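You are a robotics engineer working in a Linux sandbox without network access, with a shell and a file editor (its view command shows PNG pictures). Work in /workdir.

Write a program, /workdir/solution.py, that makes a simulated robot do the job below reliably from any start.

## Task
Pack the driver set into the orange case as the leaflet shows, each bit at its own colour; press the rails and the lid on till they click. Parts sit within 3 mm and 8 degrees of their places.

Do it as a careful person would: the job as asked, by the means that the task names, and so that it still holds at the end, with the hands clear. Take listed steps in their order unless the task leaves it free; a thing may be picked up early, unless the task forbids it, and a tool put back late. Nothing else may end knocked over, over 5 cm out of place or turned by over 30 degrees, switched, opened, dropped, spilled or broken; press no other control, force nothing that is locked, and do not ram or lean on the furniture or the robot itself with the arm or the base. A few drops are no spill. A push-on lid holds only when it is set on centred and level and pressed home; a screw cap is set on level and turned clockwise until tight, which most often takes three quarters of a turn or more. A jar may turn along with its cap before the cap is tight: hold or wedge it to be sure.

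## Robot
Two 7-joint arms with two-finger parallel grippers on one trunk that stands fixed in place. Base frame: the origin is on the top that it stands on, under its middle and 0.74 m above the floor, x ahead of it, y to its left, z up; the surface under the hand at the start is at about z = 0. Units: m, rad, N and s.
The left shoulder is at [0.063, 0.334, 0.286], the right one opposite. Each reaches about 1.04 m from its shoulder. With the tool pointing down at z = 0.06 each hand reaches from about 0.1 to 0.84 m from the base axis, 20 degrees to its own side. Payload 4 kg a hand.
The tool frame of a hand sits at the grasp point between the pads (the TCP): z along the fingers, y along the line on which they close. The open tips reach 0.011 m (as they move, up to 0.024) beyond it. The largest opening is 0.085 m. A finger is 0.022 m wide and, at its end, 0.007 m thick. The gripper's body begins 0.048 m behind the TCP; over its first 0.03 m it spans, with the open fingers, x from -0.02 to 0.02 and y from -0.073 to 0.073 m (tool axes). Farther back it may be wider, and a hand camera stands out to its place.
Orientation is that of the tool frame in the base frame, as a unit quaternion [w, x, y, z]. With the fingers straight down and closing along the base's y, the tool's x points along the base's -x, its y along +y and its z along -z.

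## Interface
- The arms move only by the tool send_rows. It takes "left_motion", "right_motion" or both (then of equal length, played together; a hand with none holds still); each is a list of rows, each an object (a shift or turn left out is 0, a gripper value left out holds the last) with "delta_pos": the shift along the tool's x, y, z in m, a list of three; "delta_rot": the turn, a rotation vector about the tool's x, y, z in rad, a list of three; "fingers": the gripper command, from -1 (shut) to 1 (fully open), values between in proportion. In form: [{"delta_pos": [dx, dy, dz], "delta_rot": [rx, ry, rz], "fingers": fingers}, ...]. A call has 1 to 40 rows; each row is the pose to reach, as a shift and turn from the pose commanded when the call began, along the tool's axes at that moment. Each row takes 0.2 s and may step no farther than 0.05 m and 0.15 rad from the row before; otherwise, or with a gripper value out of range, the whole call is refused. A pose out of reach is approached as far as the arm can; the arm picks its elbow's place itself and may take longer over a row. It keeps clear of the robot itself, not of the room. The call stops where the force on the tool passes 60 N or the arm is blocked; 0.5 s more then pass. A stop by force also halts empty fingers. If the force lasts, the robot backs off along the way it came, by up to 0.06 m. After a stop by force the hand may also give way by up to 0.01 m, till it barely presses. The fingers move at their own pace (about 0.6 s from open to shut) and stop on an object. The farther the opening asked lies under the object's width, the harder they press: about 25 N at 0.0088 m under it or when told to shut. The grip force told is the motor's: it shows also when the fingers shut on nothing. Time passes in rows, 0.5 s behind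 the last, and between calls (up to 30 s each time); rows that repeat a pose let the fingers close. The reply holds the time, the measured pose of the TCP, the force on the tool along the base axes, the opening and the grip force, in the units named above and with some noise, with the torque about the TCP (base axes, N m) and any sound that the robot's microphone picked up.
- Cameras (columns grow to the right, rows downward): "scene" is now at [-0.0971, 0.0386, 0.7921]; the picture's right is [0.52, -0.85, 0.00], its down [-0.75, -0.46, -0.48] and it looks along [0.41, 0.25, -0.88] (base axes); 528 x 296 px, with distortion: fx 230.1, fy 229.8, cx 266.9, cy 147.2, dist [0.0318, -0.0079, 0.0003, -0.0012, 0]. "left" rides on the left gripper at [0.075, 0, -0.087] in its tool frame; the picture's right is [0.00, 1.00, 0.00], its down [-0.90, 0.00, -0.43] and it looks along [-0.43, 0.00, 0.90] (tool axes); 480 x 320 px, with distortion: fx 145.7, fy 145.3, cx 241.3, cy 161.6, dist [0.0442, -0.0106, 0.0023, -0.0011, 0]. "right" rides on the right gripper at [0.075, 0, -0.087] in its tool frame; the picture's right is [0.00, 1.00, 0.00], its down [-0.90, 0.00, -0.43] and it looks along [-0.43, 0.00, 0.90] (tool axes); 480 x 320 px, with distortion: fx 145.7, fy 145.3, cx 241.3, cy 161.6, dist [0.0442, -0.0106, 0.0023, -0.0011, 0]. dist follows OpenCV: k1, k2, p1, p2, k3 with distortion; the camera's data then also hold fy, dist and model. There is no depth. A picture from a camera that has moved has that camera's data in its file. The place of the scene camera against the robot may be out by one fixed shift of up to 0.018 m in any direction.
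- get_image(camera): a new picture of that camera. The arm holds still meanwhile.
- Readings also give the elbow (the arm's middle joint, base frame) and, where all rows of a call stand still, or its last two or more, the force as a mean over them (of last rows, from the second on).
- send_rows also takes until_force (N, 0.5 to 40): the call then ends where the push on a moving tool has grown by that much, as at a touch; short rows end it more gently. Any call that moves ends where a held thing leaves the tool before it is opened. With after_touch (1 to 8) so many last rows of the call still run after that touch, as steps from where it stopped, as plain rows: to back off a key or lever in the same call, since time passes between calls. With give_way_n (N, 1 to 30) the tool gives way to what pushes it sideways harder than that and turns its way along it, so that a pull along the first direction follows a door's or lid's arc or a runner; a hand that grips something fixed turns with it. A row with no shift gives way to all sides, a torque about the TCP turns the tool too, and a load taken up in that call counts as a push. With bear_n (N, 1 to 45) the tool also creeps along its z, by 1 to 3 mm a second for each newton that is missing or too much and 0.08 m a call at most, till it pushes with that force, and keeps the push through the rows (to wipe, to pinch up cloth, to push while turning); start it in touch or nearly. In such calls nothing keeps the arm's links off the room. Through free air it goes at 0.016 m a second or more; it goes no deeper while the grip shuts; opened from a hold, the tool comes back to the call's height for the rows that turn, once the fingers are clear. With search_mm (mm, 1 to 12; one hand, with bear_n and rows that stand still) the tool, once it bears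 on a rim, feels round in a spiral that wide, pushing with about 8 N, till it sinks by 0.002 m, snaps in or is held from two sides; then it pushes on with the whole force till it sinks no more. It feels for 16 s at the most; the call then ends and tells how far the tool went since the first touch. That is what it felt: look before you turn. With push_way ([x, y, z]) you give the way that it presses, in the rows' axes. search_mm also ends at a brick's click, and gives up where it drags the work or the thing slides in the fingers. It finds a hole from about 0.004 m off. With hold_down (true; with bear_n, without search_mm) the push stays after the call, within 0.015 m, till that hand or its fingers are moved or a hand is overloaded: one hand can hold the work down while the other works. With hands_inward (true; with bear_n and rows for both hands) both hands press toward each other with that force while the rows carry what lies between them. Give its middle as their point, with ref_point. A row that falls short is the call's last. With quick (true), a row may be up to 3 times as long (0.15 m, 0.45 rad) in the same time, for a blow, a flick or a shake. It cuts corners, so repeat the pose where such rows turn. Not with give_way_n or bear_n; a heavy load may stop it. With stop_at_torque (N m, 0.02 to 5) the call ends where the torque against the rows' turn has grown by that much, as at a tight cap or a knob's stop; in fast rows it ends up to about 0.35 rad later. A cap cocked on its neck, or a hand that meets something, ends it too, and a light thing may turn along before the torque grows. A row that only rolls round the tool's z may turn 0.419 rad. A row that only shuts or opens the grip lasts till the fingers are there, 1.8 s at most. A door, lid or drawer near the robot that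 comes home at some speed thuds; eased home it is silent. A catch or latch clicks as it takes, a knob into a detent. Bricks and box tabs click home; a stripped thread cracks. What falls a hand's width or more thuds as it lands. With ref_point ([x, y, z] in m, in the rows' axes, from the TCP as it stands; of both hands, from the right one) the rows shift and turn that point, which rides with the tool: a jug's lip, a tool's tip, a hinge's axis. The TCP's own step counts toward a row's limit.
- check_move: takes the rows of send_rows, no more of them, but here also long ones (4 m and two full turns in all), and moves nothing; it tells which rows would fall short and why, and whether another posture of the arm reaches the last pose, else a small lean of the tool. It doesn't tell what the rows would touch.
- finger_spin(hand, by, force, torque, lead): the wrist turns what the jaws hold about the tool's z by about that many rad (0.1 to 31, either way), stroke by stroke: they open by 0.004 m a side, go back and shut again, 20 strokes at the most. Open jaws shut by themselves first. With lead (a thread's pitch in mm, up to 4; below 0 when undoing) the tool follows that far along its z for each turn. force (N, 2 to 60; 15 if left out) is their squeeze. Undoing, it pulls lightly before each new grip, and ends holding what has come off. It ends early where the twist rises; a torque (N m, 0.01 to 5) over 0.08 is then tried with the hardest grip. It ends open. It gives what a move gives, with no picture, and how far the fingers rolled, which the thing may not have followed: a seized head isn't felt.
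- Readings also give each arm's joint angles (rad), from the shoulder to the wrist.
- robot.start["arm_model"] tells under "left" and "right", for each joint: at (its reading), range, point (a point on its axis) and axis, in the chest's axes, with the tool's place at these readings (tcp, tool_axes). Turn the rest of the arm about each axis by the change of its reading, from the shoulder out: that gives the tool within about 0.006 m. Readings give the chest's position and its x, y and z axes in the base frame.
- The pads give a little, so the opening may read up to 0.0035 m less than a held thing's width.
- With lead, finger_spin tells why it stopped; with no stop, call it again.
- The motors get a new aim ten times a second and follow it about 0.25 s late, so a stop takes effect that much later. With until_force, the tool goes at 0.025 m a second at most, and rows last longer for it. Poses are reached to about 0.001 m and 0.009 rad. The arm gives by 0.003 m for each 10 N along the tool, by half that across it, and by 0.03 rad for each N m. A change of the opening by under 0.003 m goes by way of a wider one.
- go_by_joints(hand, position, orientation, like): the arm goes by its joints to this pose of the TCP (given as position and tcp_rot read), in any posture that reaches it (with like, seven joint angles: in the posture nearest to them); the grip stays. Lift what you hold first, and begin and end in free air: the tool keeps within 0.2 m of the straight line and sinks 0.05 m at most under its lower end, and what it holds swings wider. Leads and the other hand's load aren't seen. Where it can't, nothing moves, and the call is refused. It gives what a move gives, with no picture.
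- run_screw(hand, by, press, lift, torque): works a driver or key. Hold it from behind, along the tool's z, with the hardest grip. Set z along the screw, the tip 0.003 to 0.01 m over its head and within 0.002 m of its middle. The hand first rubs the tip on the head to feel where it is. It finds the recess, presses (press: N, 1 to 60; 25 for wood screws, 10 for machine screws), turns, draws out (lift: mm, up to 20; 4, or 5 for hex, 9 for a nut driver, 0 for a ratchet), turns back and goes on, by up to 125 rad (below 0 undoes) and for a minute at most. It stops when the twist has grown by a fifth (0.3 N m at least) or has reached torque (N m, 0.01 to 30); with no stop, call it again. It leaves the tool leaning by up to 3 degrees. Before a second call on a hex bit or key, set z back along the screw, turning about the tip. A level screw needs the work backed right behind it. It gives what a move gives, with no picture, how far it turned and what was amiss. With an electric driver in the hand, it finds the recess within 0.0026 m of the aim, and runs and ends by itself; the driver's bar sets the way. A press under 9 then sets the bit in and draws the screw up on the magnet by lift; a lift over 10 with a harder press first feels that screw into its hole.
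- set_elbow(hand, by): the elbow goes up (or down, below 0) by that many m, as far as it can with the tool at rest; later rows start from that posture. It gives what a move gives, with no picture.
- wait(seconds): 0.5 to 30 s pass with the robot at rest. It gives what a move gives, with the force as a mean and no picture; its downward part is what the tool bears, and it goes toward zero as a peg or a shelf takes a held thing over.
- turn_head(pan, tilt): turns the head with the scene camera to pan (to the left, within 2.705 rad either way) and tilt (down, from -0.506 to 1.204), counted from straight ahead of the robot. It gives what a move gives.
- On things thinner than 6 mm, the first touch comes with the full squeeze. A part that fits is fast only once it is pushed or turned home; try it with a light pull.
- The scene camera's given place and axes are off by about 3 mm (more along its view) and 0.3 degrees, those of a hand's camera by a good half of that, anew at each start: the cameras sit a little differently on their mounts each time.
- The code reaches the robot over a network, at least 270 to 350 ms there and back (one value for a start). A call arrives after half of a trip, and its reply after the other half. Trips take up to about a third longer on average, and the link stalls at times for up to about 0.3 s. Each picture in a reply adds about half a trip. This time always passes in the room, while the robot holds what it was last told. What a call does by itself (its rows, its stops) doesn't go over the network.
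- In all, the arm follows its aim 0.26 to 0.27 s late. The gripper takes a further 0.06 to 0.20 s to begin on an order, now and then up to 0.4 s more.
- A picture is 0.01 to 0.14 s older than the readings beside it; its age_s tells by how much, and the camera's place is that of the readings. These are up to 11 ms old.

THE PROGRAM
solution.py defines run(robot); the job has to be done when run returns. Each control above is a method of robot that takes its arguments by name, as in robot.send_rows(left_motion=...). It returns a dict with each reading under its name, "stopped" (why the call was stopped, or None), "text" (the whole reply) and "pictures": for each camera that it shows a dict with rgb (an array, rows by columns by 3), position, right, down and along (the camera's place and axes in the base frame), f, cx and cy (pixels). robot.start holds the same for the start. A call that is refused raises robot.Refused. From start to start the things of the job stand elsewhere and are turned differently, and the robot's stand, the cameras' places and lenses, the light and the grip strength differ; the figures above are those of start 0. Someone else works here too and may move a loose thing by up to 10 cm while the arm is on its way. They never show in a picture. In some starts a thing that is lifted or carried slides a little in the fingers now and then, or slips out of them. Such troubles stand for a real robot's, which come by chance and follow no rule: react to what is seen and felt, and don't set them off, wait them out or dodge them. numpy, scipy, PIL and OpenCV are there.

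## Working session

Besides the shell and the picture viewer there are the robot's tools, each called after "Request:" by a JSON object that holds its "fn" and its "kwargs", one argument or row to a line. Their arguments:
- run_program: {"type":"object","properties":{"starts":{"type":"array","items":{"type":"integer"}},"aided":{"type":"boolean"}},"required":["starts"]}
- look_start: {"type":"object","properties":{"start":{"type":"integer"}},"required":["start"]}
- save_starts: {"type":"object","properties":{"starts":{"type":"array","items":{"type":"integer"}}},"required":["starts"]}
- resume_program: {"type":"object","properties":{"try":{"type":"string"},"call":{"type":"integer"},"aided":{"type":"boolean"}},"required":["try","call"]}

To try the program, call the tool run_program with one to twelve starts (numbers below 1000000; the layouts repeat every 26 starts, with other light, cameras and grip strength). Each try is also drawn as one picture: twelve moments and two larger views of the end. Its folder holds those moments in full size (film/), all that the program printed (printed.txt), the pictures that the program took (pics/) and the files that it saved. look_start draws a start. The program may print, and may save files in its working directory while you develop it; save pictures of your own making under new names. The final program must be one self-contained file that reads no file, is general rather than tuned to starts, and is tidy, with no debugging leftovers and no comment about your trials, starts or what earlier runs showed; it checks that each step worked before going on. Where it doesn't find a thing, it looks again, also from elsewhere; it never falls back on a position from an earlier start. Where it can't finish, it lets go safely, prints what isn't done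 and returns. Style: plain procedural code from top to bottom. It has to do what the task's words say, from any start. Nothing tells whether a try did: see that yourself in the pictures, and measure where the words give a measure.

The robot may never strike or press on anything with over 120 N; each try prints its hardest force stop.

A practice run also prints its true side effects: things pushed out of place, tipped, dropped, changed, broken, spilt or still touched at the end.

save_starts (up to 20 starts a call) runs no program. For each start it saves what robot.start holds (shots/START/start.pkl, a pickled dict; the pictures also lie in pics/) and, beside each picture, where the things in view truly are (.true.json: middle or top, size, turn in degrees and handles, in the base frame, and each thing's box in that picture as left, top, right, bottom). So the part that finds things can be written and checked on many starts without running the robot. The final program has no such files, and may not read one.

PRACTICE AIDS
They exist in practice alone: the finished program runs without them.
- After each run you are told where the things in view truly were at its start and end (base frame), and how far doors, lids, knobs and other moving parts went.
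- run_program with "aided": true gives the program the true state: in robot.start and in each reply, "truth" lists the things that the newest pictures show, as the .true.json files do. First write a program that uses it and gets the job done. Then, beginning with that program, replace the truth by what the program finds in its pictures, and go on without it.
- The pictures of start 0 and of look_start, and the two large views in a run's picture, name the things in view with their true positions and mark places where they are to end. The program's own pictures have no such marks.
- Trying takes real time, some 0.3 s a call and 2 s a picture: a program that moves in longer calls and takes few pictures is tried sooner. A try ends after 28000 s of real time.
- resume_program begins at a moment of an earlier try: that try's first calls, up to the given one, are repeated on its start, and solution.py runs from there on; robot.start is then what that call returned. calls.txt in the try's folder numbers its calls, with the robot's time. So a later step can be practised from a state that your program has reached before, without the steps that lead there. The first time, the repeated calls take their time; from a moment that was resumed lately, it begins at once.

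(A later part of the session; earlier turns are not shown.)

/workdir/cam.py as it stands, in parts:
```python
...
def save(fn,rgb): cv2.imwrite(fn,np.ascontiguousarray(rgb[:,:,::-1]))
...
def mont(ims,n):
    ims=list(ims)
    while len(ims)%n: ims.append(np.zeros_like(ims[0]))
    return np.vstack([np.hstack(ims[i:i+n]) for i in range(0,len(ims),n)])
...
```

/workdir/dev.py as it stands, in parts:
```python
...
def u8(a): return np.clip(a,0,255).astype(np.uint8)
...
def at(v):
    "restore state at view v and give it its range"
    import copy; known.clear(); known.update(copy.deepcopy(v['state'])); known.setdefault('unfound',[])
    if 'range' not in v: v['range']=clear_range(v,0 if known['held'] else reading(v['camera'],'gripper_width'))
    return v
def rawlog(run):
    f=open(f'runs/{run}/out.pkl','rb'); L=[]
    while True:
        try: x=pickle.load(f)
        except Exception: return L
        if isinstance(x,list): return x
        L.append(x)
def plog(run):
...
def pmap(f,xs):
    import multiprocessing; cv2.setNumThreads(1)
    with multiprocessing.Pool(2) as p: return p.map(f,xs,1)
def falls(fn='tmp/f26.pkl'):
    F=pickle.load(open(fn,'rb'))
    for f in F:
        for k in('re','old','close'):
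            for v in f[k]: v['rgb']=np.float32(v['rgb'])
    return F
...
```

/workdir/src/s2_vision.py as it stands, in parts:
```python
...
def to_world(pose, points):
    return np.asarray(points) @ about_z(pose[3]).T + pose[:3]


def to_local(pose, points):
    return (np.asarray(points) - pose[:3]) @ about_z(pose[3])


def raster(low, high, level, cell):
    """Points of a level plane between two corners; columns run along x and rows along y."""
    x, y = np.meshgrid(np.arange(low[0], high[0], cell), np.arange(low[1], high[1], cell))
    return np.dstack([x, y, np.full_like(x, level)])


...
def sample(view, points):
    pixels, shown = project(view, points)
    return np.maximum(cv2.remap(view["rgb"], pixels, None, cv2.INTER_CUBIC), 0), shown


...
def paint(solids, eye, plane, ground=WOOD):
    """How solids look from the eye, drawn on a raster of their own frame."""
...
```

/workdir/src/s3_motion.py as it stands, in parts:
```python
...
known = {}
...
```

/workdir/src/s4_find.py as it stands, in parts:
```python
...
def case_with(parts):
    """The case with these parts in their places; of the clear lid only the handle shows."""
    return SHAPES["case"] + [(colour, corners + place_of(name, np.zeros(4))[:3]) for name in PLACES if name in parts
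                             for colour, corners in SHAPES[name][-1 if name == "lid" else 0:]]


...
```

```bash
cd /workdir && cat src/s1_shapes.py | sed -n 1,130p; sed -n 1,260p src/s2_vision.py
```

```text
"""Pack the driver set into the orange case and press the lid on."""
import contextlib
import functools
import itertools
import re

import cv2
import numpy as np
from scipy.ndimage import percentile_filter
from scipy.optimize import least_squares, linear_sum_assignment
from scipy.spatial.transform import Rotation

# ---------------------------------------------------------------- the things
# A pose is (x, y, z of the foot, yaw). Shapes are given in mm, all else in m.

WOOD, FOAM, BLACK = (160, 135, 100), (78, 77, 73), (35, 33, 32)
ORANGE, SHADE, STEEL = (205, 115, 58), (30, 14, 6), (160, 158, 150)
RED, TEAL = (175, 58, 46), (45, 100, 90)
MIRRORED, GREY = (130, 110, 82), (128, 122, 112)  # steel that mirrors the bench, and the room
BIT_COLOURS = {
    "red": (160, 58, 45), "orange": (190, 105, 45), "yellow": (190, 160, 45),
    "green": (62, 115, 55), "blue": (55, 80, 135), "purple": (105, 65, 125),
    "white": (200, 195, 180), "pink": (195, 115, 130),
}
# socket: (width across the flats of its hole, outer diameter)
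SOCKETS = {"socket 8": (8, 13), "socket 10": (10, 15), "socket 12": (12, 17.5),
           "socket 14": (14, 20), "socket 17": (17, 23)}
# rail: (length, its colours from the square end to the round one)
RAILS = {"long rail": (104, ("red", "orange", "yellow", "green", "blue")),
         "short rail": (64, ("purple", "white", "pink"))}
# In the leaflet's order: part -> (what takes it, x, y, z of its foot there, depth of the pocket)
PLACES = {
    "long rail": ("case", -36.5, 54, 10, 10), "short rail": ("case", 56, 54, 10, 10),
    "ratchet": ("case", 0, -19, 14, 6), "driver": ("case", -1, -52, 14, 6),
    "socket 8": ("case", -76, 16, 10, 10), "socket 10": ("case", -50, 16, 10, 10),
    "socket 12": ("case", -22, 16, 10, 10), "socket 14": ("case", 8, 16, 10, 10),
    "socket 17": ("case", 41, 16, 10, 10), "extension": ("case", 74, 16, 10, 10),
    "red": ("long rail", -40, 0, 10, 12), "orange": ("long rail", -20, 0, 10, 12),
    "yellow": ("long rail", 0, 0, 10, 12), "green": ("long rail", 20, 0, 10, 12),
    "blue": ("long rail", 40, 0, 10, 12), "purple": ("short rail", -20, 0, 10, 12),
    "white": ("short rail", 0, 0, 10, 12), "pink": ("short rail", 20, 0, 10, 12),
    "lid": ("case", 0, 0, 10, 10),
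}
CATCHES = {"long rail": (7, 11, 16), "short rail": (7, 11, 16), "lid": (22, 30, 38, 45)}  # forces to press them with


def oblong(x0, x1, width, y=0):
    return np.array([(x0, y - width / 2), (x1, y - width / 2), (x1, y + width / 2), (x0, y + width / 2)])


def disc(x, diameter, y=0, sides=24):
    turn = np.arange(sides) * 2 * np.pi / sides
    return np.c_[x + diameter / 2 * np.cos(turn), y + diameter / 2 * np.sin(turn)]


def tongue(x0, x1, width, y=0):
    """An oblong whose end at x1 is bevelled."""
    return np.r_[oblong(x0, x1 - 0.25 * width, width, y), oblong(x0, x1, 0.45 * width, y)]


def prism(outline, *levels):
    return np.vstack([np.c_[outline, np.full(len(outline), z)] for z in levels]) / 1000


def rod(x0, x1, diameter, z, sides=16):
    return prism(disc(0, diameter, z, sides), x0, x1)[:, [2, 0, 1]]


def corners_of(solids):
    return np.vstack([solid[1] for solid in solids])


def build_shapes():
    """Each thing as convex solids in painting order: (colour, corners[, a rim it is seen through])."""
    pockets = [(tongue(-89, 16.5, 21.5, 54), 10), (tongue(23.5, 89, 21.5, 54), 10), (disc(74, 12.5, 16), 10),
               (disc(-50, 27, -19), 14), (np.r_[oblong(-45, -40, 13.5, -19), tongue(50, 63.5, 17, -19)], 14),
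               (oblong(-65, 21, 21.5, -52), 14), (oblong(0, 62, 9.5, -52), 14)]
    pockets += [(disc(PLACES[name][1], outer + 1.5, 16), 10) for name, (_, outer) in SOCKETS.items()]
    shapes = {"case": [((150, 70, 20), prism(oblong(-98, 98, 150), 0, 10)),
                       (ORANGE, prism(oblong(-98, 98, 150), 10)),
                       (BLACK, prism(oblong(-94.5, 94.5, 143), 10, 20)),
                       (FOAM, prism(oblong(-94.5, 94.5, 143), 20))]}
    shapes["case"] += [(SHADE, prism(outline, 20)) for outline, _ in pockets]
    shapes["case"] += [(ORANGE, prism(outline, floor), prism(outline, 20)) for outline, floor in pockets]
    for name, (length, colours) in RAILS.items():
        body = tongue(-length / 2, length / 2, 20)
        shapes[name] = [(BLACK, prism(body, 0, 22)), ((58, 55, 50), prism(body, 22))]
        for colour in colours:
            shapes[name] += [(BIT_COLOURS[colour], prism(disc(PLACES[colour][1], 16.5), 22)),
                             (BLACK, prism(disc(PLACES[colour][1], 8.5), 22))]
    shapes["ratchet"] = [(STEEL, prism(oblong(-45, -9, 10.5), 15)), (STEEL, prism(disc(-50, 24.5), 16)),
                         (RED, prism(tongue(-9, 62.5, 13.5), 0, 16)), (FOAM, prism(disc(-50, 17), 16)),
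                         (STEEL, prism(oblong(-53.3, -46.7, 6.6), 24))]
    shapes["driver"] = [(STEEL, rod(20, 62, 8, 11)),
                        (TEAL, np.r_[rod(-59, 17, 25, 11, 6), rod(-62, 20, 18, 11, 6)])]
    for name, (flats, outer) in SOCKETS.items():
        shapes[name] = [(MIRRORED, prism(disc(0, outer), 0, 27)), (STEEL, prism(disc(0, outer), 27)),
                        ((50, 46, 40), prism(disc(0, 1.06 * flats), 27))]
    shapes["extension"] = [(WOOD, prism(disc(0, 13), 0, 30)), (STEEL, prism(disc(0, 13), 30)),
                           (STEEL, prism(disc(0, 7.5), 30, 54))]
    for name, colour in BIT_COLOURS.items():
        shapes[name] = [(WOOD, prism(disc(0, 7), 0, 13)),
                        ([0.55 * value for value in colour], np.r_[prism(disc(0, 10.5), 13), prism(disc(0, 12), 30)]),
                        (colour, prism(disc(0, 12), 30)),
                        (MIRRORED, np.r_[prism(disc(0, 6.5), 30, 36), prism(disc(0, 4), 50)])]
    shapes["block"] = [(WOOD, prism(oblong(-108, 108, 44), 0, 18))]
    shapes["lid"] = [((118, 110, 85), prism(oblong(-98, 98, 150), 0, 68)), ((55, 50, 38), prism(oblong(-98, 98, 150), 0)),
                     ((110, 99, 72), prism(oblong(-95, 95, 144), 0)), ((50, 48, 46), prism(oblong(-36, 36, 14), 68, 91))]
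    return shapes


def build_lying_shapes():
    """The steel parts as they look once they have fallen over and mirror the room instead of the bench."""
    shapes = {"extension": [(GREY, prism(disc(0, 10.5), 0, 12)), (GREY, prism(disc(0, 13), 13, 30)),
                            (GREY, prism(disc(0, 7.5), 30, 54))]}
    shapes["ratchet"] = [(STEEL, prism(oblong(-53.3, -46.7, 6.6), 16, 24)), (STEEL, prism(oblong(-45, -9, 10.5), 1, 15)),
                         (STEEL, prism(disc(-50, 24.5), 0, 16)), (RED, prism(tongue(-9, 62.5, 13.5), 0, 16))]
    for name, (flats, outer) in SOCKETS.items():
        ring = disc(0, outer, sides=12)
        band = [np.r_[prism(ring[[k - 1, k]], 11.2), prism(ring[[k, k - 1]], 12.8)] for k in range(12)]
        shapes[name] = [(GREY, prism(ring, 0, 27)), ((50, 46, 40), prism(disc(0, 1.06 * flats), 27))]
        shapes[name] += [((70, 85, 125), facet) for facet in band]
    for name, colour in BIT_COLOURS.items():
        shapes[name] = [(GREY, prism(disc(0, 7), 0, 13)), (GREY, np.r_[prism(disc(0, 6.5), 30, 36), prism(disc(0, 4), 50)]),
                        (colour, prism(disc(0, 12), 13, 30))]
    return shapes


SHAPES, LYING_SHAPES = build_shapes(), build_lying_shapes()
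LEAFLET_LEAN = 0.61

# ---------------------------------------------------------------- geometry


def wrap(angle):
    return (angle + np.pi) % (2 * np.pi) - np.pi


def about_z(yaw):
    c, s = np.cos(yaw), np.sin(yaw)
    return np.array([[c, -s, 0], [s, c, 0], [0, 0, 1]])


def to_world(pose, points):
    return np.asarray(points) @ about_z(pose[3]).T + pose[:3]


def to_local(pose, points):
    return (np.asarray(points) - pose[:3]) @ about_z(pose[3])


def raster(low, high, level, cell):
    """Points of a level plane between two corners; columns run along x and rows along y."""
    x, y = np.meshgrid(np.arange(low[0], high[0], cell), np.arange(low[1], high[1], cell))
    return np.dstack([x, y, np.full_like(x, level)])


# ---------------------------------------------------------------- pictures


def features(rgb):
    """Lightness, red against green and yellow against blue; each is zero on lit wood."""
    red, green, blue = np.moveaxis(np.float32(rgb) / np.float32(WOOD), -1, 0)
    root = np.sqrt((red + 2 * green + blue) / 4 + 0.1)
    return np.stack([root - np.float32(1.1 ** 0.5), (red - green) / root, ((red + green) / 2 - blue) / root], -1)


def make_view(picture, camera, hues):
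    """A picture with its camera's data, balanced on the bench's wood: the commonest hue in the camera's tally."""
    rgb = np.float32(picture["rgb"]) + 2
    red, blue = np.log(rgb[..., 0] / rgb[..., 1]), np.log(rgb[..., 2] / rgb[..., 1])
    warm = (rgb[..., 1] > 60) & (rgb[..., 0] < 250) & (red - blue > 0.15) & (red < 0.4)
    counts, reds, blues = np.histogram2d(red[warm], blue[warm], 50, [[-0.1, 0.4], [-0.6, 0]])
    hues += counts
    i, j = np.unravel_index(cv2.GaussianBlur(hues, (0, 0), 2).argmax(), hues.shape)
    wood = warm & (abs(red - reds[i] - 0.005) < 0.04) & (abs(blue - blues[j] - 0.006) < 0.08)
    if wood.any():
        rgb *= np.float32(WOOD) / np.median(rgb[wood], 0)
    return {"camera": camera, "rgb": rgb, "eye": np.array(picture["position"], float),
            "axes": np.array([picture["right"], picture["down"], picture["along"]], float),
            "focal": np.array([picture["f"], picture.get("fy", picture["f"])]),
            "centre": np.array([picture["cx"], picture["cy"]]), "dist": picture.get("dist", np.zeros(5))}


def matte(view):
    """The view with the highlights on steel dimmed to plain grey."""
    return {**view, "rgb": view["rgb"] / np.maximum(view["rgb"].min(-1, keepdims=True) / GREY[2], 1)}


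def remount(view, mount):
    """The view with its camera shifted (mount[:3]) and turned (mount[3:]) along its own axes."""
    turn = Rotation.from_rotvec(mount[3:]).as_matrix()
    return {**view, "eye": view["eye"] + mount[:3] @ view["axes"], "axes": turn.T @ view["axes"]}


def project(view, points):
    """Pixels of points, and whether the picture shows them."""
    ahead = (points - view["eye"]) @ view["axes"].T
    depth = np.maximum(ahead[..., 2], 1e-3)
    x, y = np.clip(ahead[..., 0] / depth, -1.8, 1.8), np.clip(ahead[..., 1] / depth, -1.3, 1.3)
    k1, k2, p1, p2, k3 = view["dist"]
    r = x * x + y * y
    gain = 1 + r * (k1 + r * (k2 + r * k3))
    pixels = np.stack([x * gain + 2 * p1 * x * y + p2 * (r + 2 * x * x),
                       y * gain + p1 * (r + 2 * y * y) + 2 * p2 * x * y], -1) * view["focal"] + view["centre"]
    rows, columns = view["rgb"].shape[:2]
    shown = ((pixels > 1) & (pixels < (columns - 2, rows - 2))).all(-1)
    if "range" in view:
        shown &= depth < view["range"][np.int32((y + 1.31) * 50), np.int32((x + 1.81) * 50)]
    return np.float32(pixels), shown


def sample(view, points):
    pixels, shown = project(view, points)
    return np.maximum(cv2.remap(view["rgb"], pixels, None, cv2.INTER_CUBIC), 0), shown


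def cast(points, eye, level):
    """Where points appear on a level plane when seen from the eye; those about as high as the eye are kept near."""
    shifts = (points - eye)[:, :2] * ((points[:, 2] - level) / np.maximum(eye[2] - points[:, 2], 0.001))[:, None]
    return points[:, :2] + np.clip(shifts, -0.12, 0.12)


def faces_away(corners, eye):
    """Whether a solid is a flat face, with its corners anticlockwise, that shows its back to the eye."""
    normal = np.cross(corners[1] - corners[0], corners[2] - corners[0])
    return abs((corners - corners[0]) @ normal).max() < 1e-15 and (eye - corners[0]) @ normal < 0


def paint(solids, eye, plane, ground=WOOD):
    """How solids look from the eye, drawn on a raster of their own frame."""
    cell = plane[0, 1, 0] - plane[0, 0, 0]
    canvas = np.full((3 * plane.shape[0], 3 * plane.shape[1], 3), ground, np.uint8)
    for colour, *corners in solids:
        if faces_away(corners[0], eye):
            continue
        hulls = [cv2.convexHull(np.float32((cast(c, eye, plane[0, 0, 2]) - plane[0, 0, :2]) * 3 / cell + 1))
                 for c in corners]
        hull = hulls[0] if len(hulls) == 1 else cv2.intersectConvexConvex(*hulls)[1]
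        if hull is not None and (abs(hull) < 1e5).all():
            cv2.fillPoly(canvas, [np.int32(np.round(hull))], colour)
    return cv2.resize(np.float32(canvas), plane.shape[1::-1], interpolation=cv2.INTER_AREA)


def match_edges(view, solids, pose, reach, ground=WOOD):
    """Slide the painted thing's edges across the picture's, up to `reach` pixels to each side.

    Gives for each edge point its place and normal, the ray along which it was found and how alike it looked.
    """
    eye = to_local(pose, view["eye"])
    corners = corners_of(solids)
    level = corners[:, 2].mean()
    cell = np.linalg.norm(eye - (0, 0, level)) / view["focal"][0] / 3
    outline = cast(corners, eye, level)
    half, slide = 6, int(3 * reach)
    plane = raster(outline.min(0) - 12 * cell, outline.max(0) + 12 * cell, level, cell)
    drawing = paint(solids, eye, plane, ground)
    rows, columns = np.nonzero(cv2.Canny(np.uint8(drawing), 30, 60))
    rows, columns = rows[::1 + len(rows) // 900], columns[::1 + len(rows) // 900]
    sharp = cv2.GaussianBlur(drawing, (0, 0), 1.2)
    gx, gy = (cv2.Sobel(sharp, -1, *order)[rows, columns] for order in ((1, 0), (0, 1)))
    angle = np.arctan2(2 * (gx * gy).sum(1), (gx * gx - gy * gy).sum(1)) / 2
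    normals = np.c_[np.cos(angle), np.sin(angle), 0 * angle]
    points = plane[rows, columns]
    lines = points[:, None] + normals[:, None] * cell * np.arange(-half - slide, half + slide + 1)[:, None]
    cells = np.float32((lines[:, slide:-slide, :2] - plane[0, 0, :2]) / cell)
    expected = np.diff(features(cv2.remap(cv2.GaussianBlur(drawing, (0, 0), 1.8), cells, None, cv2.INTER_LINEAR)), axis=1)
    colours, shown = sample(view, to_world(pose, lines))
    seen = np.lib.stride_tricks.sliding_window_view(np.diff(features(colours), axis=1), 2 * half, axis=1)
    power = (expected ** 2).sum((1, 2))[:, None] + 1e-9
    alike = np.einsum("nkc,nsck->ns", expected, seen) / np.sqrt(power * ((seen ** 2).sum((2, 3)) + 0.1 * power))
    shifts = np.arange(-slide, slide + 1)
    best = (alike * (1 - 0.3 * (shifts / slide) ** 2))[:, 1:-1].argmax(1) + 1
    before, peak, after = (alike[np.arange(len(best)), best + k] for k in (-1, 0, 1))
    shift = shifts[best] + np.clip((after - before) / np.maximum(4 * peak - 2 * before - 2 * after, 1e-6), -1, 1)
    rays = (to_world(pose, points + normals * cell * shift[:, None]) - view["eye"]) @ view["axes"].T
    keep = shown.all(1)
    return {"points": points[keep], "normals": normals[keep], "rays": rays[keep], "pixel": 3 * cell,
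            "weights": np.clip(2 * peak[keep] - 0.8, 0, 1), "alike": alike[keep, slide], "share": keep.mean()}


def edge_errors(view, edges, pose):
    """Weighted distances, in pixels, of matched edges from where the pose puts them."""
    eye = to_local(pose, view["eye"])
    rays = edges["rays"] @ view["axes"] @ about_z(pose[3])
    found = eye + rays * ((edges["points"][:, 2] - eye[2]) / rays[:, 2])[:, None]
    return edges["weights"] * ((found - edges["points"]) * edges["normals"]).sum(1) / edges["pixel"]


def fit(views, solids, pose, free=(0, 1, 3), ground=WOOD, reaches=(4, 2, 1)):
    """Refine the free entries of a pose on the views; also tell how well the thing matches there (up to 1)."""
    pose = np.array(pose, float)
    steps = np.diag([0.001, 0.001, 0.001, 0.02])[list(free)]
    for reach in reaches:
        matches = [match_edges(view, solids, pose, reach, ground) for view in views]

        def errors(change):
            return np.concatenate([edge_errors(view, edges, pose + change @ steps)
                                   for view, edges in zip(views, matches)] + [0.1 * change])

        pose = pose + least_squares(errors, np.zeros(len(free)), loss="soft_l1", f_scale=0.3, ftol=1e-4).x @ steps
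    alike = np.concatenate([edges["alike"] for edges in matches])
    return pose, alike.mean() if max(edges["share"] for edges in matches) > 0.2 else 0.0


def fit_mount(views, solids, pose):
    """The error of a hand camera's mount that makes its views of one thing agree."""
    steps = np.array([0.001, 0.001, 0.0005, 0.02] + [0.002] * 3 + [0.003] * 3)
    values = np.r_[pose, np.zeros(6)]
    prior = np.array([0, 0, 10, 0, 1, 1, 1, 1, 1, 1])
    for reach in (5, 2, 1):
        matches = [match_edges(remount(view, values[4:]), solids, values[:4], reach) for view in views]

        def errors(scaled):
            trial = scaled * steps
            return np.concatenate([edge_errors(remount(view, trial[4:]), edges, trial[:4])
                                   for view, edges in zip(views, matches)] + [prior * scaled])

        values = least_squares(errors, values / steps, loss="soft_l1", f_scale=0.3).x * steps
    return values[4:], values[:4]


def preference(view, pose, corners, first, second):
    """By how much the view, round these corners, is more like the first solids than the second; 0 if out of sight."""
    eye, level = to_local(pose, view["eye"]), corners[:, 2].mean()
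    outline = cast(corners, eye, level)
    plane = raster(outline.min(0) - 0.004, outline.max(0) + 0.004, level, 0.001)
    colours, shown = sample(view, to_world(pose, plane))
    images = features([colours] + [cv2.GaussianBlur(paint(solids, eye, plane), (0, 0), 1) for solids in (first, second)])
    weights = cv2.GaussianBlur(np.float32(np.linalg.norm(images[1] - images[2], axis=-1) > 0.05), (0, 0), 1.5)
    if weights[shown].sum() <= weights.sum() / 2:
        return 0.0
    values = images[:, shown] - np.average(images[:, shown], 1, weights[shown])[:, None]
    alike = np.corrcoef((values * np.sqrt(weights[shown, None])).reshape(3, -1))[0]
    return alike[1] - alike[2]


def mosaic(views, plane):
    """The plane's colours, each taken from the views that see it most steeply, and where any does."""
    total, weights = np.float32(WOOD) * 1e-6, 1e-6
    for view in views:
        colours, shown = sample(view, plane)
        offset = view["eye"] - plane
        steep = offset[..., 2] / np.linalg.norm(offset, axis=-1)
        weight = cv2.blur(np.float32(cv2.erode(np.uint8(shown), np.ones((9, 9)))), (9, 9)) * steep ** 16
        total, weights = total + colours * weight[..., None], weights + weight[..., None]
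    return np.float32(total / weights), weights[..., 0] > 1e-4


def detail(rgb, width):
    values = features(rgb)
    return values - cv2.GaussianBlur(values, (0, 0), width)


def likeness_map(views, solids, plane, yaws, ground=WOOD):
    """How much each place of the plane looks like the thing from above, and at which of the yaws."""
    cell = plane[0, 1, 0] - plane[0, 0, 0]
    eye = np.array([0, 0, np.median([view["eye"][2] for view in views])])
    size = np.linalg.norm(cast(corners_of(solids), eye, plane[0, 0, 2]), axis=1).max()
    half = int(size / cell) + 5
    patch = raster([-half * cell] * 2, [(half + 0.5) * cell] * 2, plane[0, 0, 2], cell)
    colours, known = mosaic(views, plane)
    image = cv2.copyMakeBorder(detail(colours, 4), *[half] * 4, cv2.BORDER_CONSTANT)
    energy = (image ** 2).sum(-1)
    maps = []
    for yaw in yaws:
        turned = [(colour, *[c @ about_z(yaw).T for c in corners]) for colour, *corners in solids]
        template = detail(cv2.GaussianBlur(paint(turned, eye, patch, ground), (0, 0), 0.8), 4)
        power = (template ** 2).sum(-1)
        support = cv2.dilate(np.float32(power > 0.004 * power.max()), np.ones((3, 3)))
        maps.append(cv2.matchTemplate(image, template, cv2.TM_CCORR) / np.sqrt(
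            power.sum() * (cv2.matchTemplate(energy, support, cv2.TM_CCORR) + 0.2 * power.sum())))
    return np.max(maps, 0) * known, np.array(yaws)[np.argmax(maps, 0)]


def oddity_map(views, plane, levels):
    """How surely something small stands at each place: at these levels it differs from its surroundings in all views."""
    total, weights = 0, 0.15
    for view in views:
        rgb = np.uint8(np.clip(0.8 * cv2.GaussianBlur(view["rgb"], (0, 0), 0.8), 0, 255))
        odd = np.linalg.norm((features(rgb) - features(cv2.medianBlur(rgb, 19))) * (0.5, 1, 1), axis=-1)
        odd = np.float32(cv2.GaussianBlur(odd, (0, 0), 0.8))
        values, shown = zip(*[sample({**view, "rgb": odd}, plane + level * UP) for level in levels])
        weight = np.all(shown, 0) * (view["eye"][2] / np.linalg.norm(view["eye"] - plane, axis=-1)) ** 5
        total, weights = total + weight * np.log(np.mean(values, 0) / 0.01 + 0.3), weights + weight
    values = cv2.GaussianBlur(np.float32(total / weights), (0, 0), 1)
    ring = cv2.circle(np.zeros((21, 21), np.uint8), (10, 10), 10, 1)
    return values - percentile_filter(values, 85, footprint=ring) / 2
```

```bash
cd /workdir && export OMP_NUM_THREADS=1; python - <<'E'
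from dev import *
L=rawlog('025_start75')
print(L[85]['truth']['socket 10']); print(L[85]['truth']['ratchet']);print(L[85]['truth'].get('lid')); print(L[70]['truth'].get('socket 10'))
F=falls(); print(len(F),F[0].keys())
E
sed -n '/^def likeliest_pocket/,/^def track_case/p' src/s6_job.py; cat ed.py; du -sh runs; df -h . | tail -1
```

```text
{'name': 'ten millimetre socket', 'centre': [0.778, 0.529, 0.026], 'size': [0.015, 0.015, 0.027], 'yaw': -21.0, 'tilt': 49, 'foot_top_z': [0.011, 0.04]}
{'name': 'ratchet', 'centre': [0.743, 0.536, 0.026], 'size': [0.125, 0.025, 0.023], 'yaw': -135.0, 'tilt': 0, 'foot_top_z': [0.014, 0.037]}
None
{'name': 'ten millimetre socket', 'centre': [0.531, 0.546, 0.008], 'size': [0.015, 0.015, 0.027], 'yaw': 156.0, 'tilt': 90, 'foot_top_z': [-0.001, 0.016]}
81 dict_keys(['run', 'name', 't', 'ts', 're', 'old', 'close', 'state'])
def likeliest_pocket(seat, axes, touches):
    """Where the pocket is, given these touches on its rim: the nearer they were, the deeper into its bevel."""
    shifts = raster((-0.005, -0.005), (0.0051, 0.0051), 0, 0.0002)
    belief = (1 + ((shifts @ axes / (0.001, 0.0007, 0.001)) ** 2).sum(-1)) ** -2
    top = max(touch[2] for touch in touches)
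    for touch in touches:
        gap = np.linalg.norm((seat + shifts - touch)[..., :2], axis=-1)
        surprise = (min(top - touch[2], BEVEL) - np.clip(0.0021 - gap, 0, BEVEL)) / 0.0004
        belief *= (1 - 0.95 / (1 + (gap / 0.0006) ** 4)) * (0.1 + np.exp(-surprise ** 2 / 2))
    return seat + shifts.reshape(-1, 3)[cv2.GaussianBlur(belief, (0, 0), 2.5).argmax()]


def feel_into_pocket(name, hand, seat, axes, depth):
    """Lower the held part into its pocket; where it meets the rim, try where the pocket is likeliest now.

    A part that has slid down in the fingers also stops early; a touch beside the pocket now and then tells that.
    """
    inward = -np.sign(PLACES[name][2] or 1) * about_z(known["poses"]["case"][3])[:, 1]
    aim, rim, touches = seat, seat[2] + depth, []
    for _ in range(32):
        touch = lower(hand, aim)
        if not holds(hand) or touch[2] > seat[2] + depth + LONGEST_SLIDE:
            break
        if touch[2] < rim - SEATED * depth or name in known["caught"]:
            return True
        if touch[2] > rim + 0.0018:
            rim, touches = touch[2], []
        touches.append(touch)
        if len(touches) % 8 == 1:
            aim, clear = seat + max(0.006, 0.3 * GRIPS[name][0]) * inward, touch[2] + depth + 0.002
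        else:
            aim, clear = likeliest_pocket(seat, axes, touches), rim
        if touch[2] < clear - 0.002:
            glide(hand, np.r_[touch[:2], clear], step=0.005)
        glide(hand, np.r_[aim[:2], clear + 0.005], step=0.004)
    return False


def press_home(name, hand):
    """Press harder and harder until the catch holds; tells whether it does."""
    for force in CATCHES[name]:
        glide(hand, hold=6, bear_n=force, push_way=list(-known["aims"][hand][1][2]))
        if name in known["caught"]:
            return True
    return False


def press_rail(name):
    """Press a rail that has sprung loose back in with the shut fingertips; tells whether it has clicked."""
    beside, boxes = obstacles("case", *known["packed"]), obstacles(name)
    options = [(hand, station(name, hand, grip, known["poses"][name], "upright", NARROW, beside, boxes))
               for hand in known["arms"] for _, _, grip in grips_for(name, "packing")]
    for hand, stop in sorted((option for option in options if option[1]), key=lambda option: option[1]["cost"]):
        if travel(hand, stop["hover"], stop["axes"]):
            glide(hand, opening=0)
            lower(hand, stop["position"])
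            press_home(name, hand)
            glide(hand, stop["hover"], step=0.01)
            break
    return name in known["caught"]


def track_case(view):
import glob
def sub(a,b,f=None):
    fs=[f] if f else [f for f in sorted(glob.glob('/workdir/src/s*.py')) if a in open(f).read()]
    assert len(fs)==1,(a,fs); s=open(fs[0]).read(); assert s.count(a)==1,(a,s.count(a)); open(fs[0],'w').write(s.replace(a,b))
def put(text,name=None):
    "replace the function (named, or first defined in text) by text"
    import re
    name=name or re.search(r'def (\w+)\(',text)[1]
    for f in sorted(glob.glob('/workdir/src/s*.py')):
        s=open(f).read(); m=re.search(r'^def %s\(.*\n(?:(?:[ \t].*)?\n)*'%name,s,re.M)
        if m:
            tail=s[m.end():]; t=text.strip('\n')
            open(f,'w').write((s[:m.start()]+(t+'\n\n\n' if t else '')+tail).rstrip('\n')+'\n'); return
    raise KeyError(name)
14G	runs
/dev/vda        252G   18G   64G  22% /
```

```bash
cd /workdir && export OMP_NUM_THREADS=1; cat > t62.py <<'E'
from dev import *
F=falls(); ims=[]
for i,f in enumerate(F):
    c=f['state']['poses']['case']; l=to_local(c,f['t']['centre'])
    if (abs(l[:2])<(0.11,0.09)).all(): print(i,f['run'],f['name'],np.round(1000*l),f['t']['tilt'],len(f['re']),len(f['old']),len(f['close']),len(f['state']['packed']))
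def job(d):
    run=d.split('/')[1]; L=rawlog(run); seen=[]; out=[]
    for k,p in enumerate(L):
        if 'examine' not in p.get('stack','') or 'state' not in p: continue
        st=p['state']
        for n in st.get('strayed',{}):
            t=p['truth'].get(n)
            if t and 'case' in st['poses'] and n not in st['packed']:
                l=to_local(st['poses']['case'],t['centre'])
                if (abs(l[:2])<(0.11,0.09)).all() and not any(n==m and np.linalg.norm(l-q)<0.004 for m,q in seen):
                    seen.append((n,l)); out.append('%s pic %d %s %s tilt %d'%(run,k,n,np.round(1000*l),t['tilt']))
    return out
for o in pmap(job,sorted(glob.glob('runs/02[0-35]*/out.pkl')+glob.glob('runs/019*/out.pkl'))):
    for x in o: print(x)
E
python t62.py
```

```text
16 016_start12 red [-28.  55.  38.] 90 2 2 4 5
31 016_start13 green [51. 85.  6.] 90 2 2 4 4Traceback (most recent call last):
  File "/workdir/t62.py", line 4, in <module>
    c=f['state']['poses']['case']; l=to_local(c,f['t']['centre'])
                                                ~~~~~~^^^^^^^^^^
TypeError: 'NoneType' object is not subscriptable
```

```bash
cd /workdir && export OMP_NUM_THREADS=1; sed -i "s/^for i,f in enumerate(F):/for i,f in enumerate(F):\n    if not f['t']: continue/" t62.py; python t62.py
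```

```text
16 016_start12 red [-28.  55.  38.] 90 2 2 4 5
31 016_start13 green [51. 85.  6.] 90 2 2 4 4
41 016_start18 orange [100.  88.   6.] 90 2 2 4 4
46 016_start18 lid [-105.   -0.   63.] 11 2 2 4 4
50 016_start5 socket 8 [-1.  4. 34.] 0 2 2 4 2
019_start92 pic 111 socket 10 [-32.   2.  34.] tilt 0
022_start139 pic 56 short rail [ 50. -28.  31.] tilt 0
022_start146 pic 125 blue [84. 88. 25.] tilt 0
023_start130 pic 154 purple [-65.   7.  26.] tilt 90
025_start73 pic 42 ratchet [-10.   2.  32.] tilt 0
025_start73 pic 139 socket 10 [11. 19. 24.] tilt 52
025_start73 pic 193 ratchet [ 19. -31.  32.] tilt 0
025_start73 pic 193 socket 10 [34. -9. 23.] tilt 54
025_start73 pic 282 ratchet [-7. -6. 32.] tilt 0
025_start75 pic 82 socket 10 [-20.  11.  26.] tilt 49
```

```bash
cd /workdir && export OMP_NUM_THREADS=1; cat > t63.py <<'E'
from dev import *
ims=[]
for run,ks,n in (('025_start75',[85,86,88,89,91,83],'socket 10'),('025_start73',[141,142,143,144,145,146],'socket 10'),('023_start130',[156,157,158,159,160,161],'purple')):
    V=plog(run); a=[];b=[]
    for k in ks:
        v=at(V[k]); c=np.array([x for x in V[ks[0]:ks[0]+8] if n in x['truth']][0]['truth'][n]['centre']); case=known['poses']['case']
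        l=to_local(case,c); pl=raster(l[:2]-0.04,l[:2]+0.0399,0.02,0.0004)
        a.append(u8(sample(v,to_world(case,pl))[0])); b.append(u8(cv2.GaussianBlur(paint(case_with(known['packed']),to_local(case,v['eye']),pl),(0,0),2)))
    ims+=a+b
save('tmp/a.png',mont(ims,6))
E
python t63.py
```

```text
(no output)
```

View /workdir/tmp/a.png

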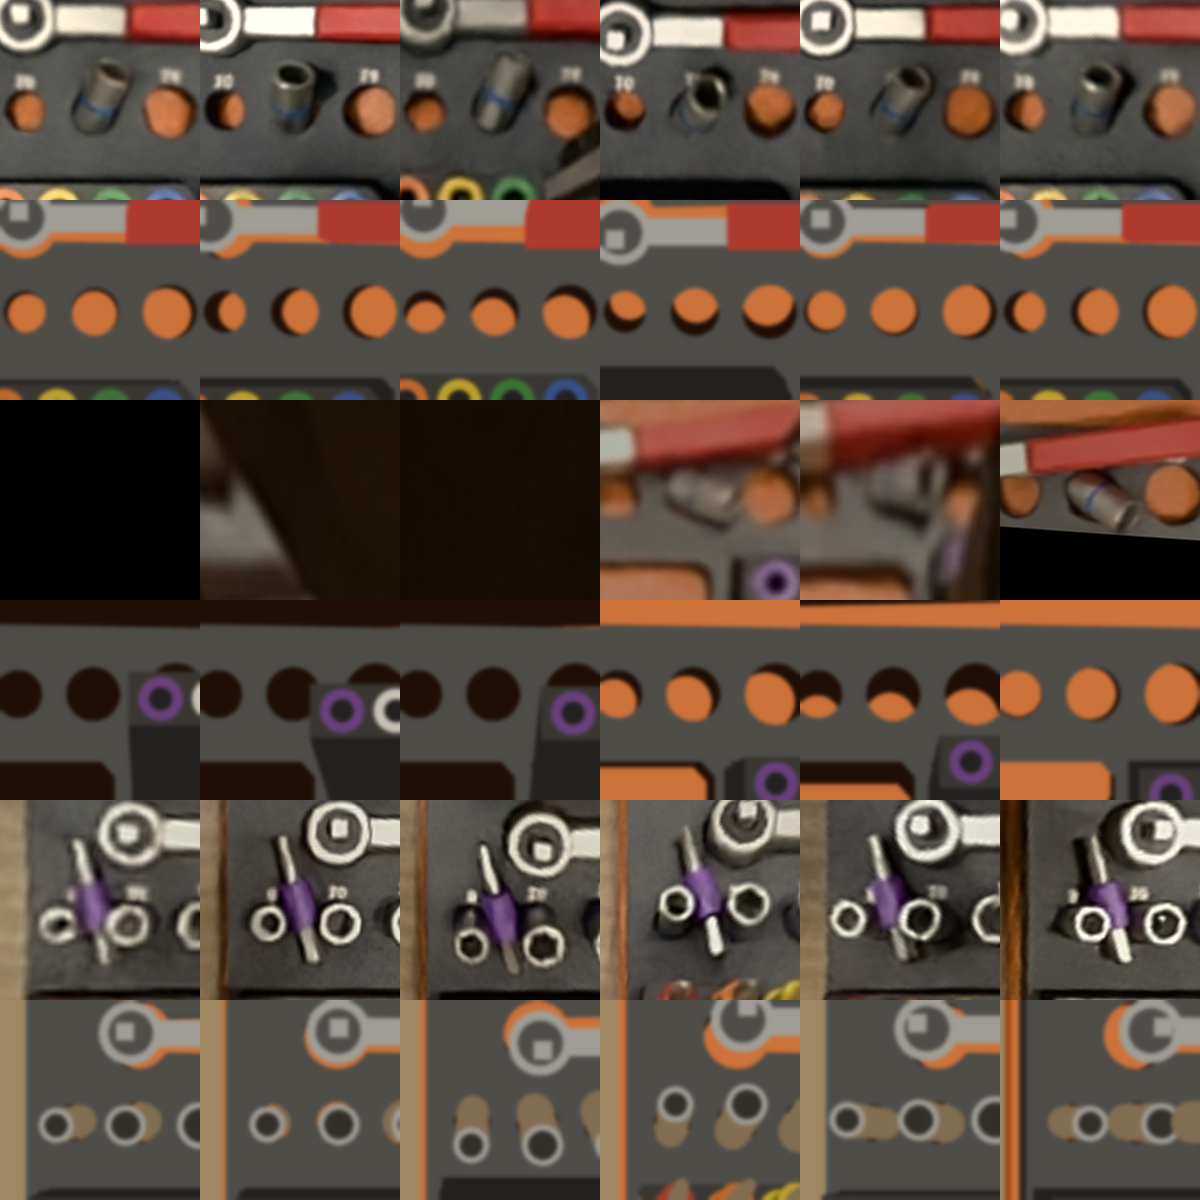

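```bash
cd /workdir && cp -r src src_v25 && grep -n '"upright"\|"tipped"\|"inverted"\|"face\|"leaning\|RESTS\|on its ' src/*.py harness.py | cut -c1-170
```

```text
src/s4_find.py:5:# The ways a part may rest, as turns from upright about x, then y. A tipped rail stands on its square end, a fallen
src/s4_find.py:7:RESTS = {"upright": (0, 0), "tipped": (0, -np.pi / 2), "inverted": (0, np.pi),
src/s4_find.py:8:         "on its left": (-np.pi / 2, 0), "on its right": (np.pi / 2, 0),
src/s4_find.py:9:         "face down": (np.pi, 0.07), "face left": (-np.pi / 2, 0.05), "face right": (np.pi / 2, 0.05),
src/s4_find.py:10:         "face half left": (-2.44, 0.07), "face half right": (2.44, 0.07),
src/s4_find.py:11:         "leaning left": (-0.4, 0), "leaning right": (0.4, 0)}
src/s4_find.py:26:    special = {"lid": [], "driver": [], "extension": ["tipped"], "ratchet": [rest for rest in RESTS if "face" in rest]}
src/s4_find.py:27:    return special.get(name, ["tipped", "inverted"] + ["on its left", "on its right"] * (name in RAILS))
src/s4_find.py:33:    axes = Rotation.from_euler("xy", RESTS[rest]).as_matrix()
src/s4_find.py:36:    return -np.r_[middle[:2], corners[:, 2].min()] * (rest != "upright"), axes
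src/s4_find.py:42:    lying = name in LYING_SHAPES and rest in fallen_rests(name) and rest != "inverted"
src/s4_find.py:60:def remember(name, pose, rest="upright"):
src/s4_find.py:161:        top = 16 * (rest == "upright")
src/s4_find.py:163:        return is_hue("red", colour_round(10, 6, 8)) and rest != ("face down" if ringed else "upright")
src/s4_find.py:169:    if rest == "upright" and len(views) == 1:
src/s4_find.py:171:    return max(LEAST_MATCH_FALLEN, 0.65 * LEAST_MATCH[name] * (rest == "upright"))
src/s4_find.py:174:def measure(name, views, pose, rest="upright"):
src/s4_find.py:180:    lying = is_round(name) and rest == "tipped"
src/s4_find.py:285:    """Find how the hand's camera sits on its mount, from views of the case from all sides."""
src/s4_find.py:303:    """Swing the arms aside. One that has the wall on its side is drawn in instead and stays out of use."""
src/s4_find.py:385:    solids, lying = shape_of(name, rest), is_round(name) and rest == "tipped"
src/s4_find.py:405:    level = min([top] if rest == "tipped" else [top, max(top - depth, 0)], key=lambda z: abs(z - pose[2]))
src/s4_find.py:412:    rests = ["upright"] + fallen_rests(name)
src/s5_plan.py:48:        rises, asides, quarters = (0, 0.003, 0.008), GRIPS[name][2], range(0, 4, 1 if rest == "tipped" else 2)
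src/s5_plan.py:56:    return name == "ratchet" and known["rests"][name] != "upright"
src/s5_plan.py:116:    starts = [(at, rest) for at in turns_of(pose, 24 if is_round(name) and rest != "tipped" else 1)]
src/s5_plan.py:117:    if purpose == "moving" and rest == "upright" and not is_round(name):
src/s5_plan.py:118:        starts += [(pose, "leaning left"), (pose, "leaning right")]
src/s5_plan.py:141:    if known["rests"][name] != "upright" or pose[2] > 0 and not is_round(name):
src/s5_plan.py:144:    plan = plan_move(name, pose, "packing", goals, "upright", beside)
src/s5_plan.py:146:    steeper = (station(name, hand, grip, goal, "upright", NARROW, beside, boxes) for goal in goals
src/s5_plan.py:171:    if rest == "upright" or pose[2] > 0 or name == "ratchet":
src/s5_plan.py:173:    turning = "turning", goals, "upright" if rest == "tipped" else "tipped", boxes
src/s5_plan.py:192:        new_grip = grip_frame(name, "upright", 0.008, -0.003, aside, yaw, 0)
src/s5_plan.py:197:            stops = [station(name, taker, new_grip, goal, "upright", NARROW, boxes, boxes)
src/s6_job.py:87:    """Where the pocket is, given these touches on its rim: the nearer they were, the deeper into its bevel."""
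src/s6_job.py:136:    options = [(hand, station(name, hand, grip, known["poses"][name], "upright", NARROW, beside, boxes))
src/s6_job.py:167:    seat, axes = compose(part_frame(name, place_of(name, known["poses"]["case"]) + (0, 0, 0, turn), "upright"), grip)
src/s6_job.py:247:    there = known["rests"][name] == "upright" and np.linalg.norm(offset[:3]) < 0.002 and abs(turn) < 0.05
```

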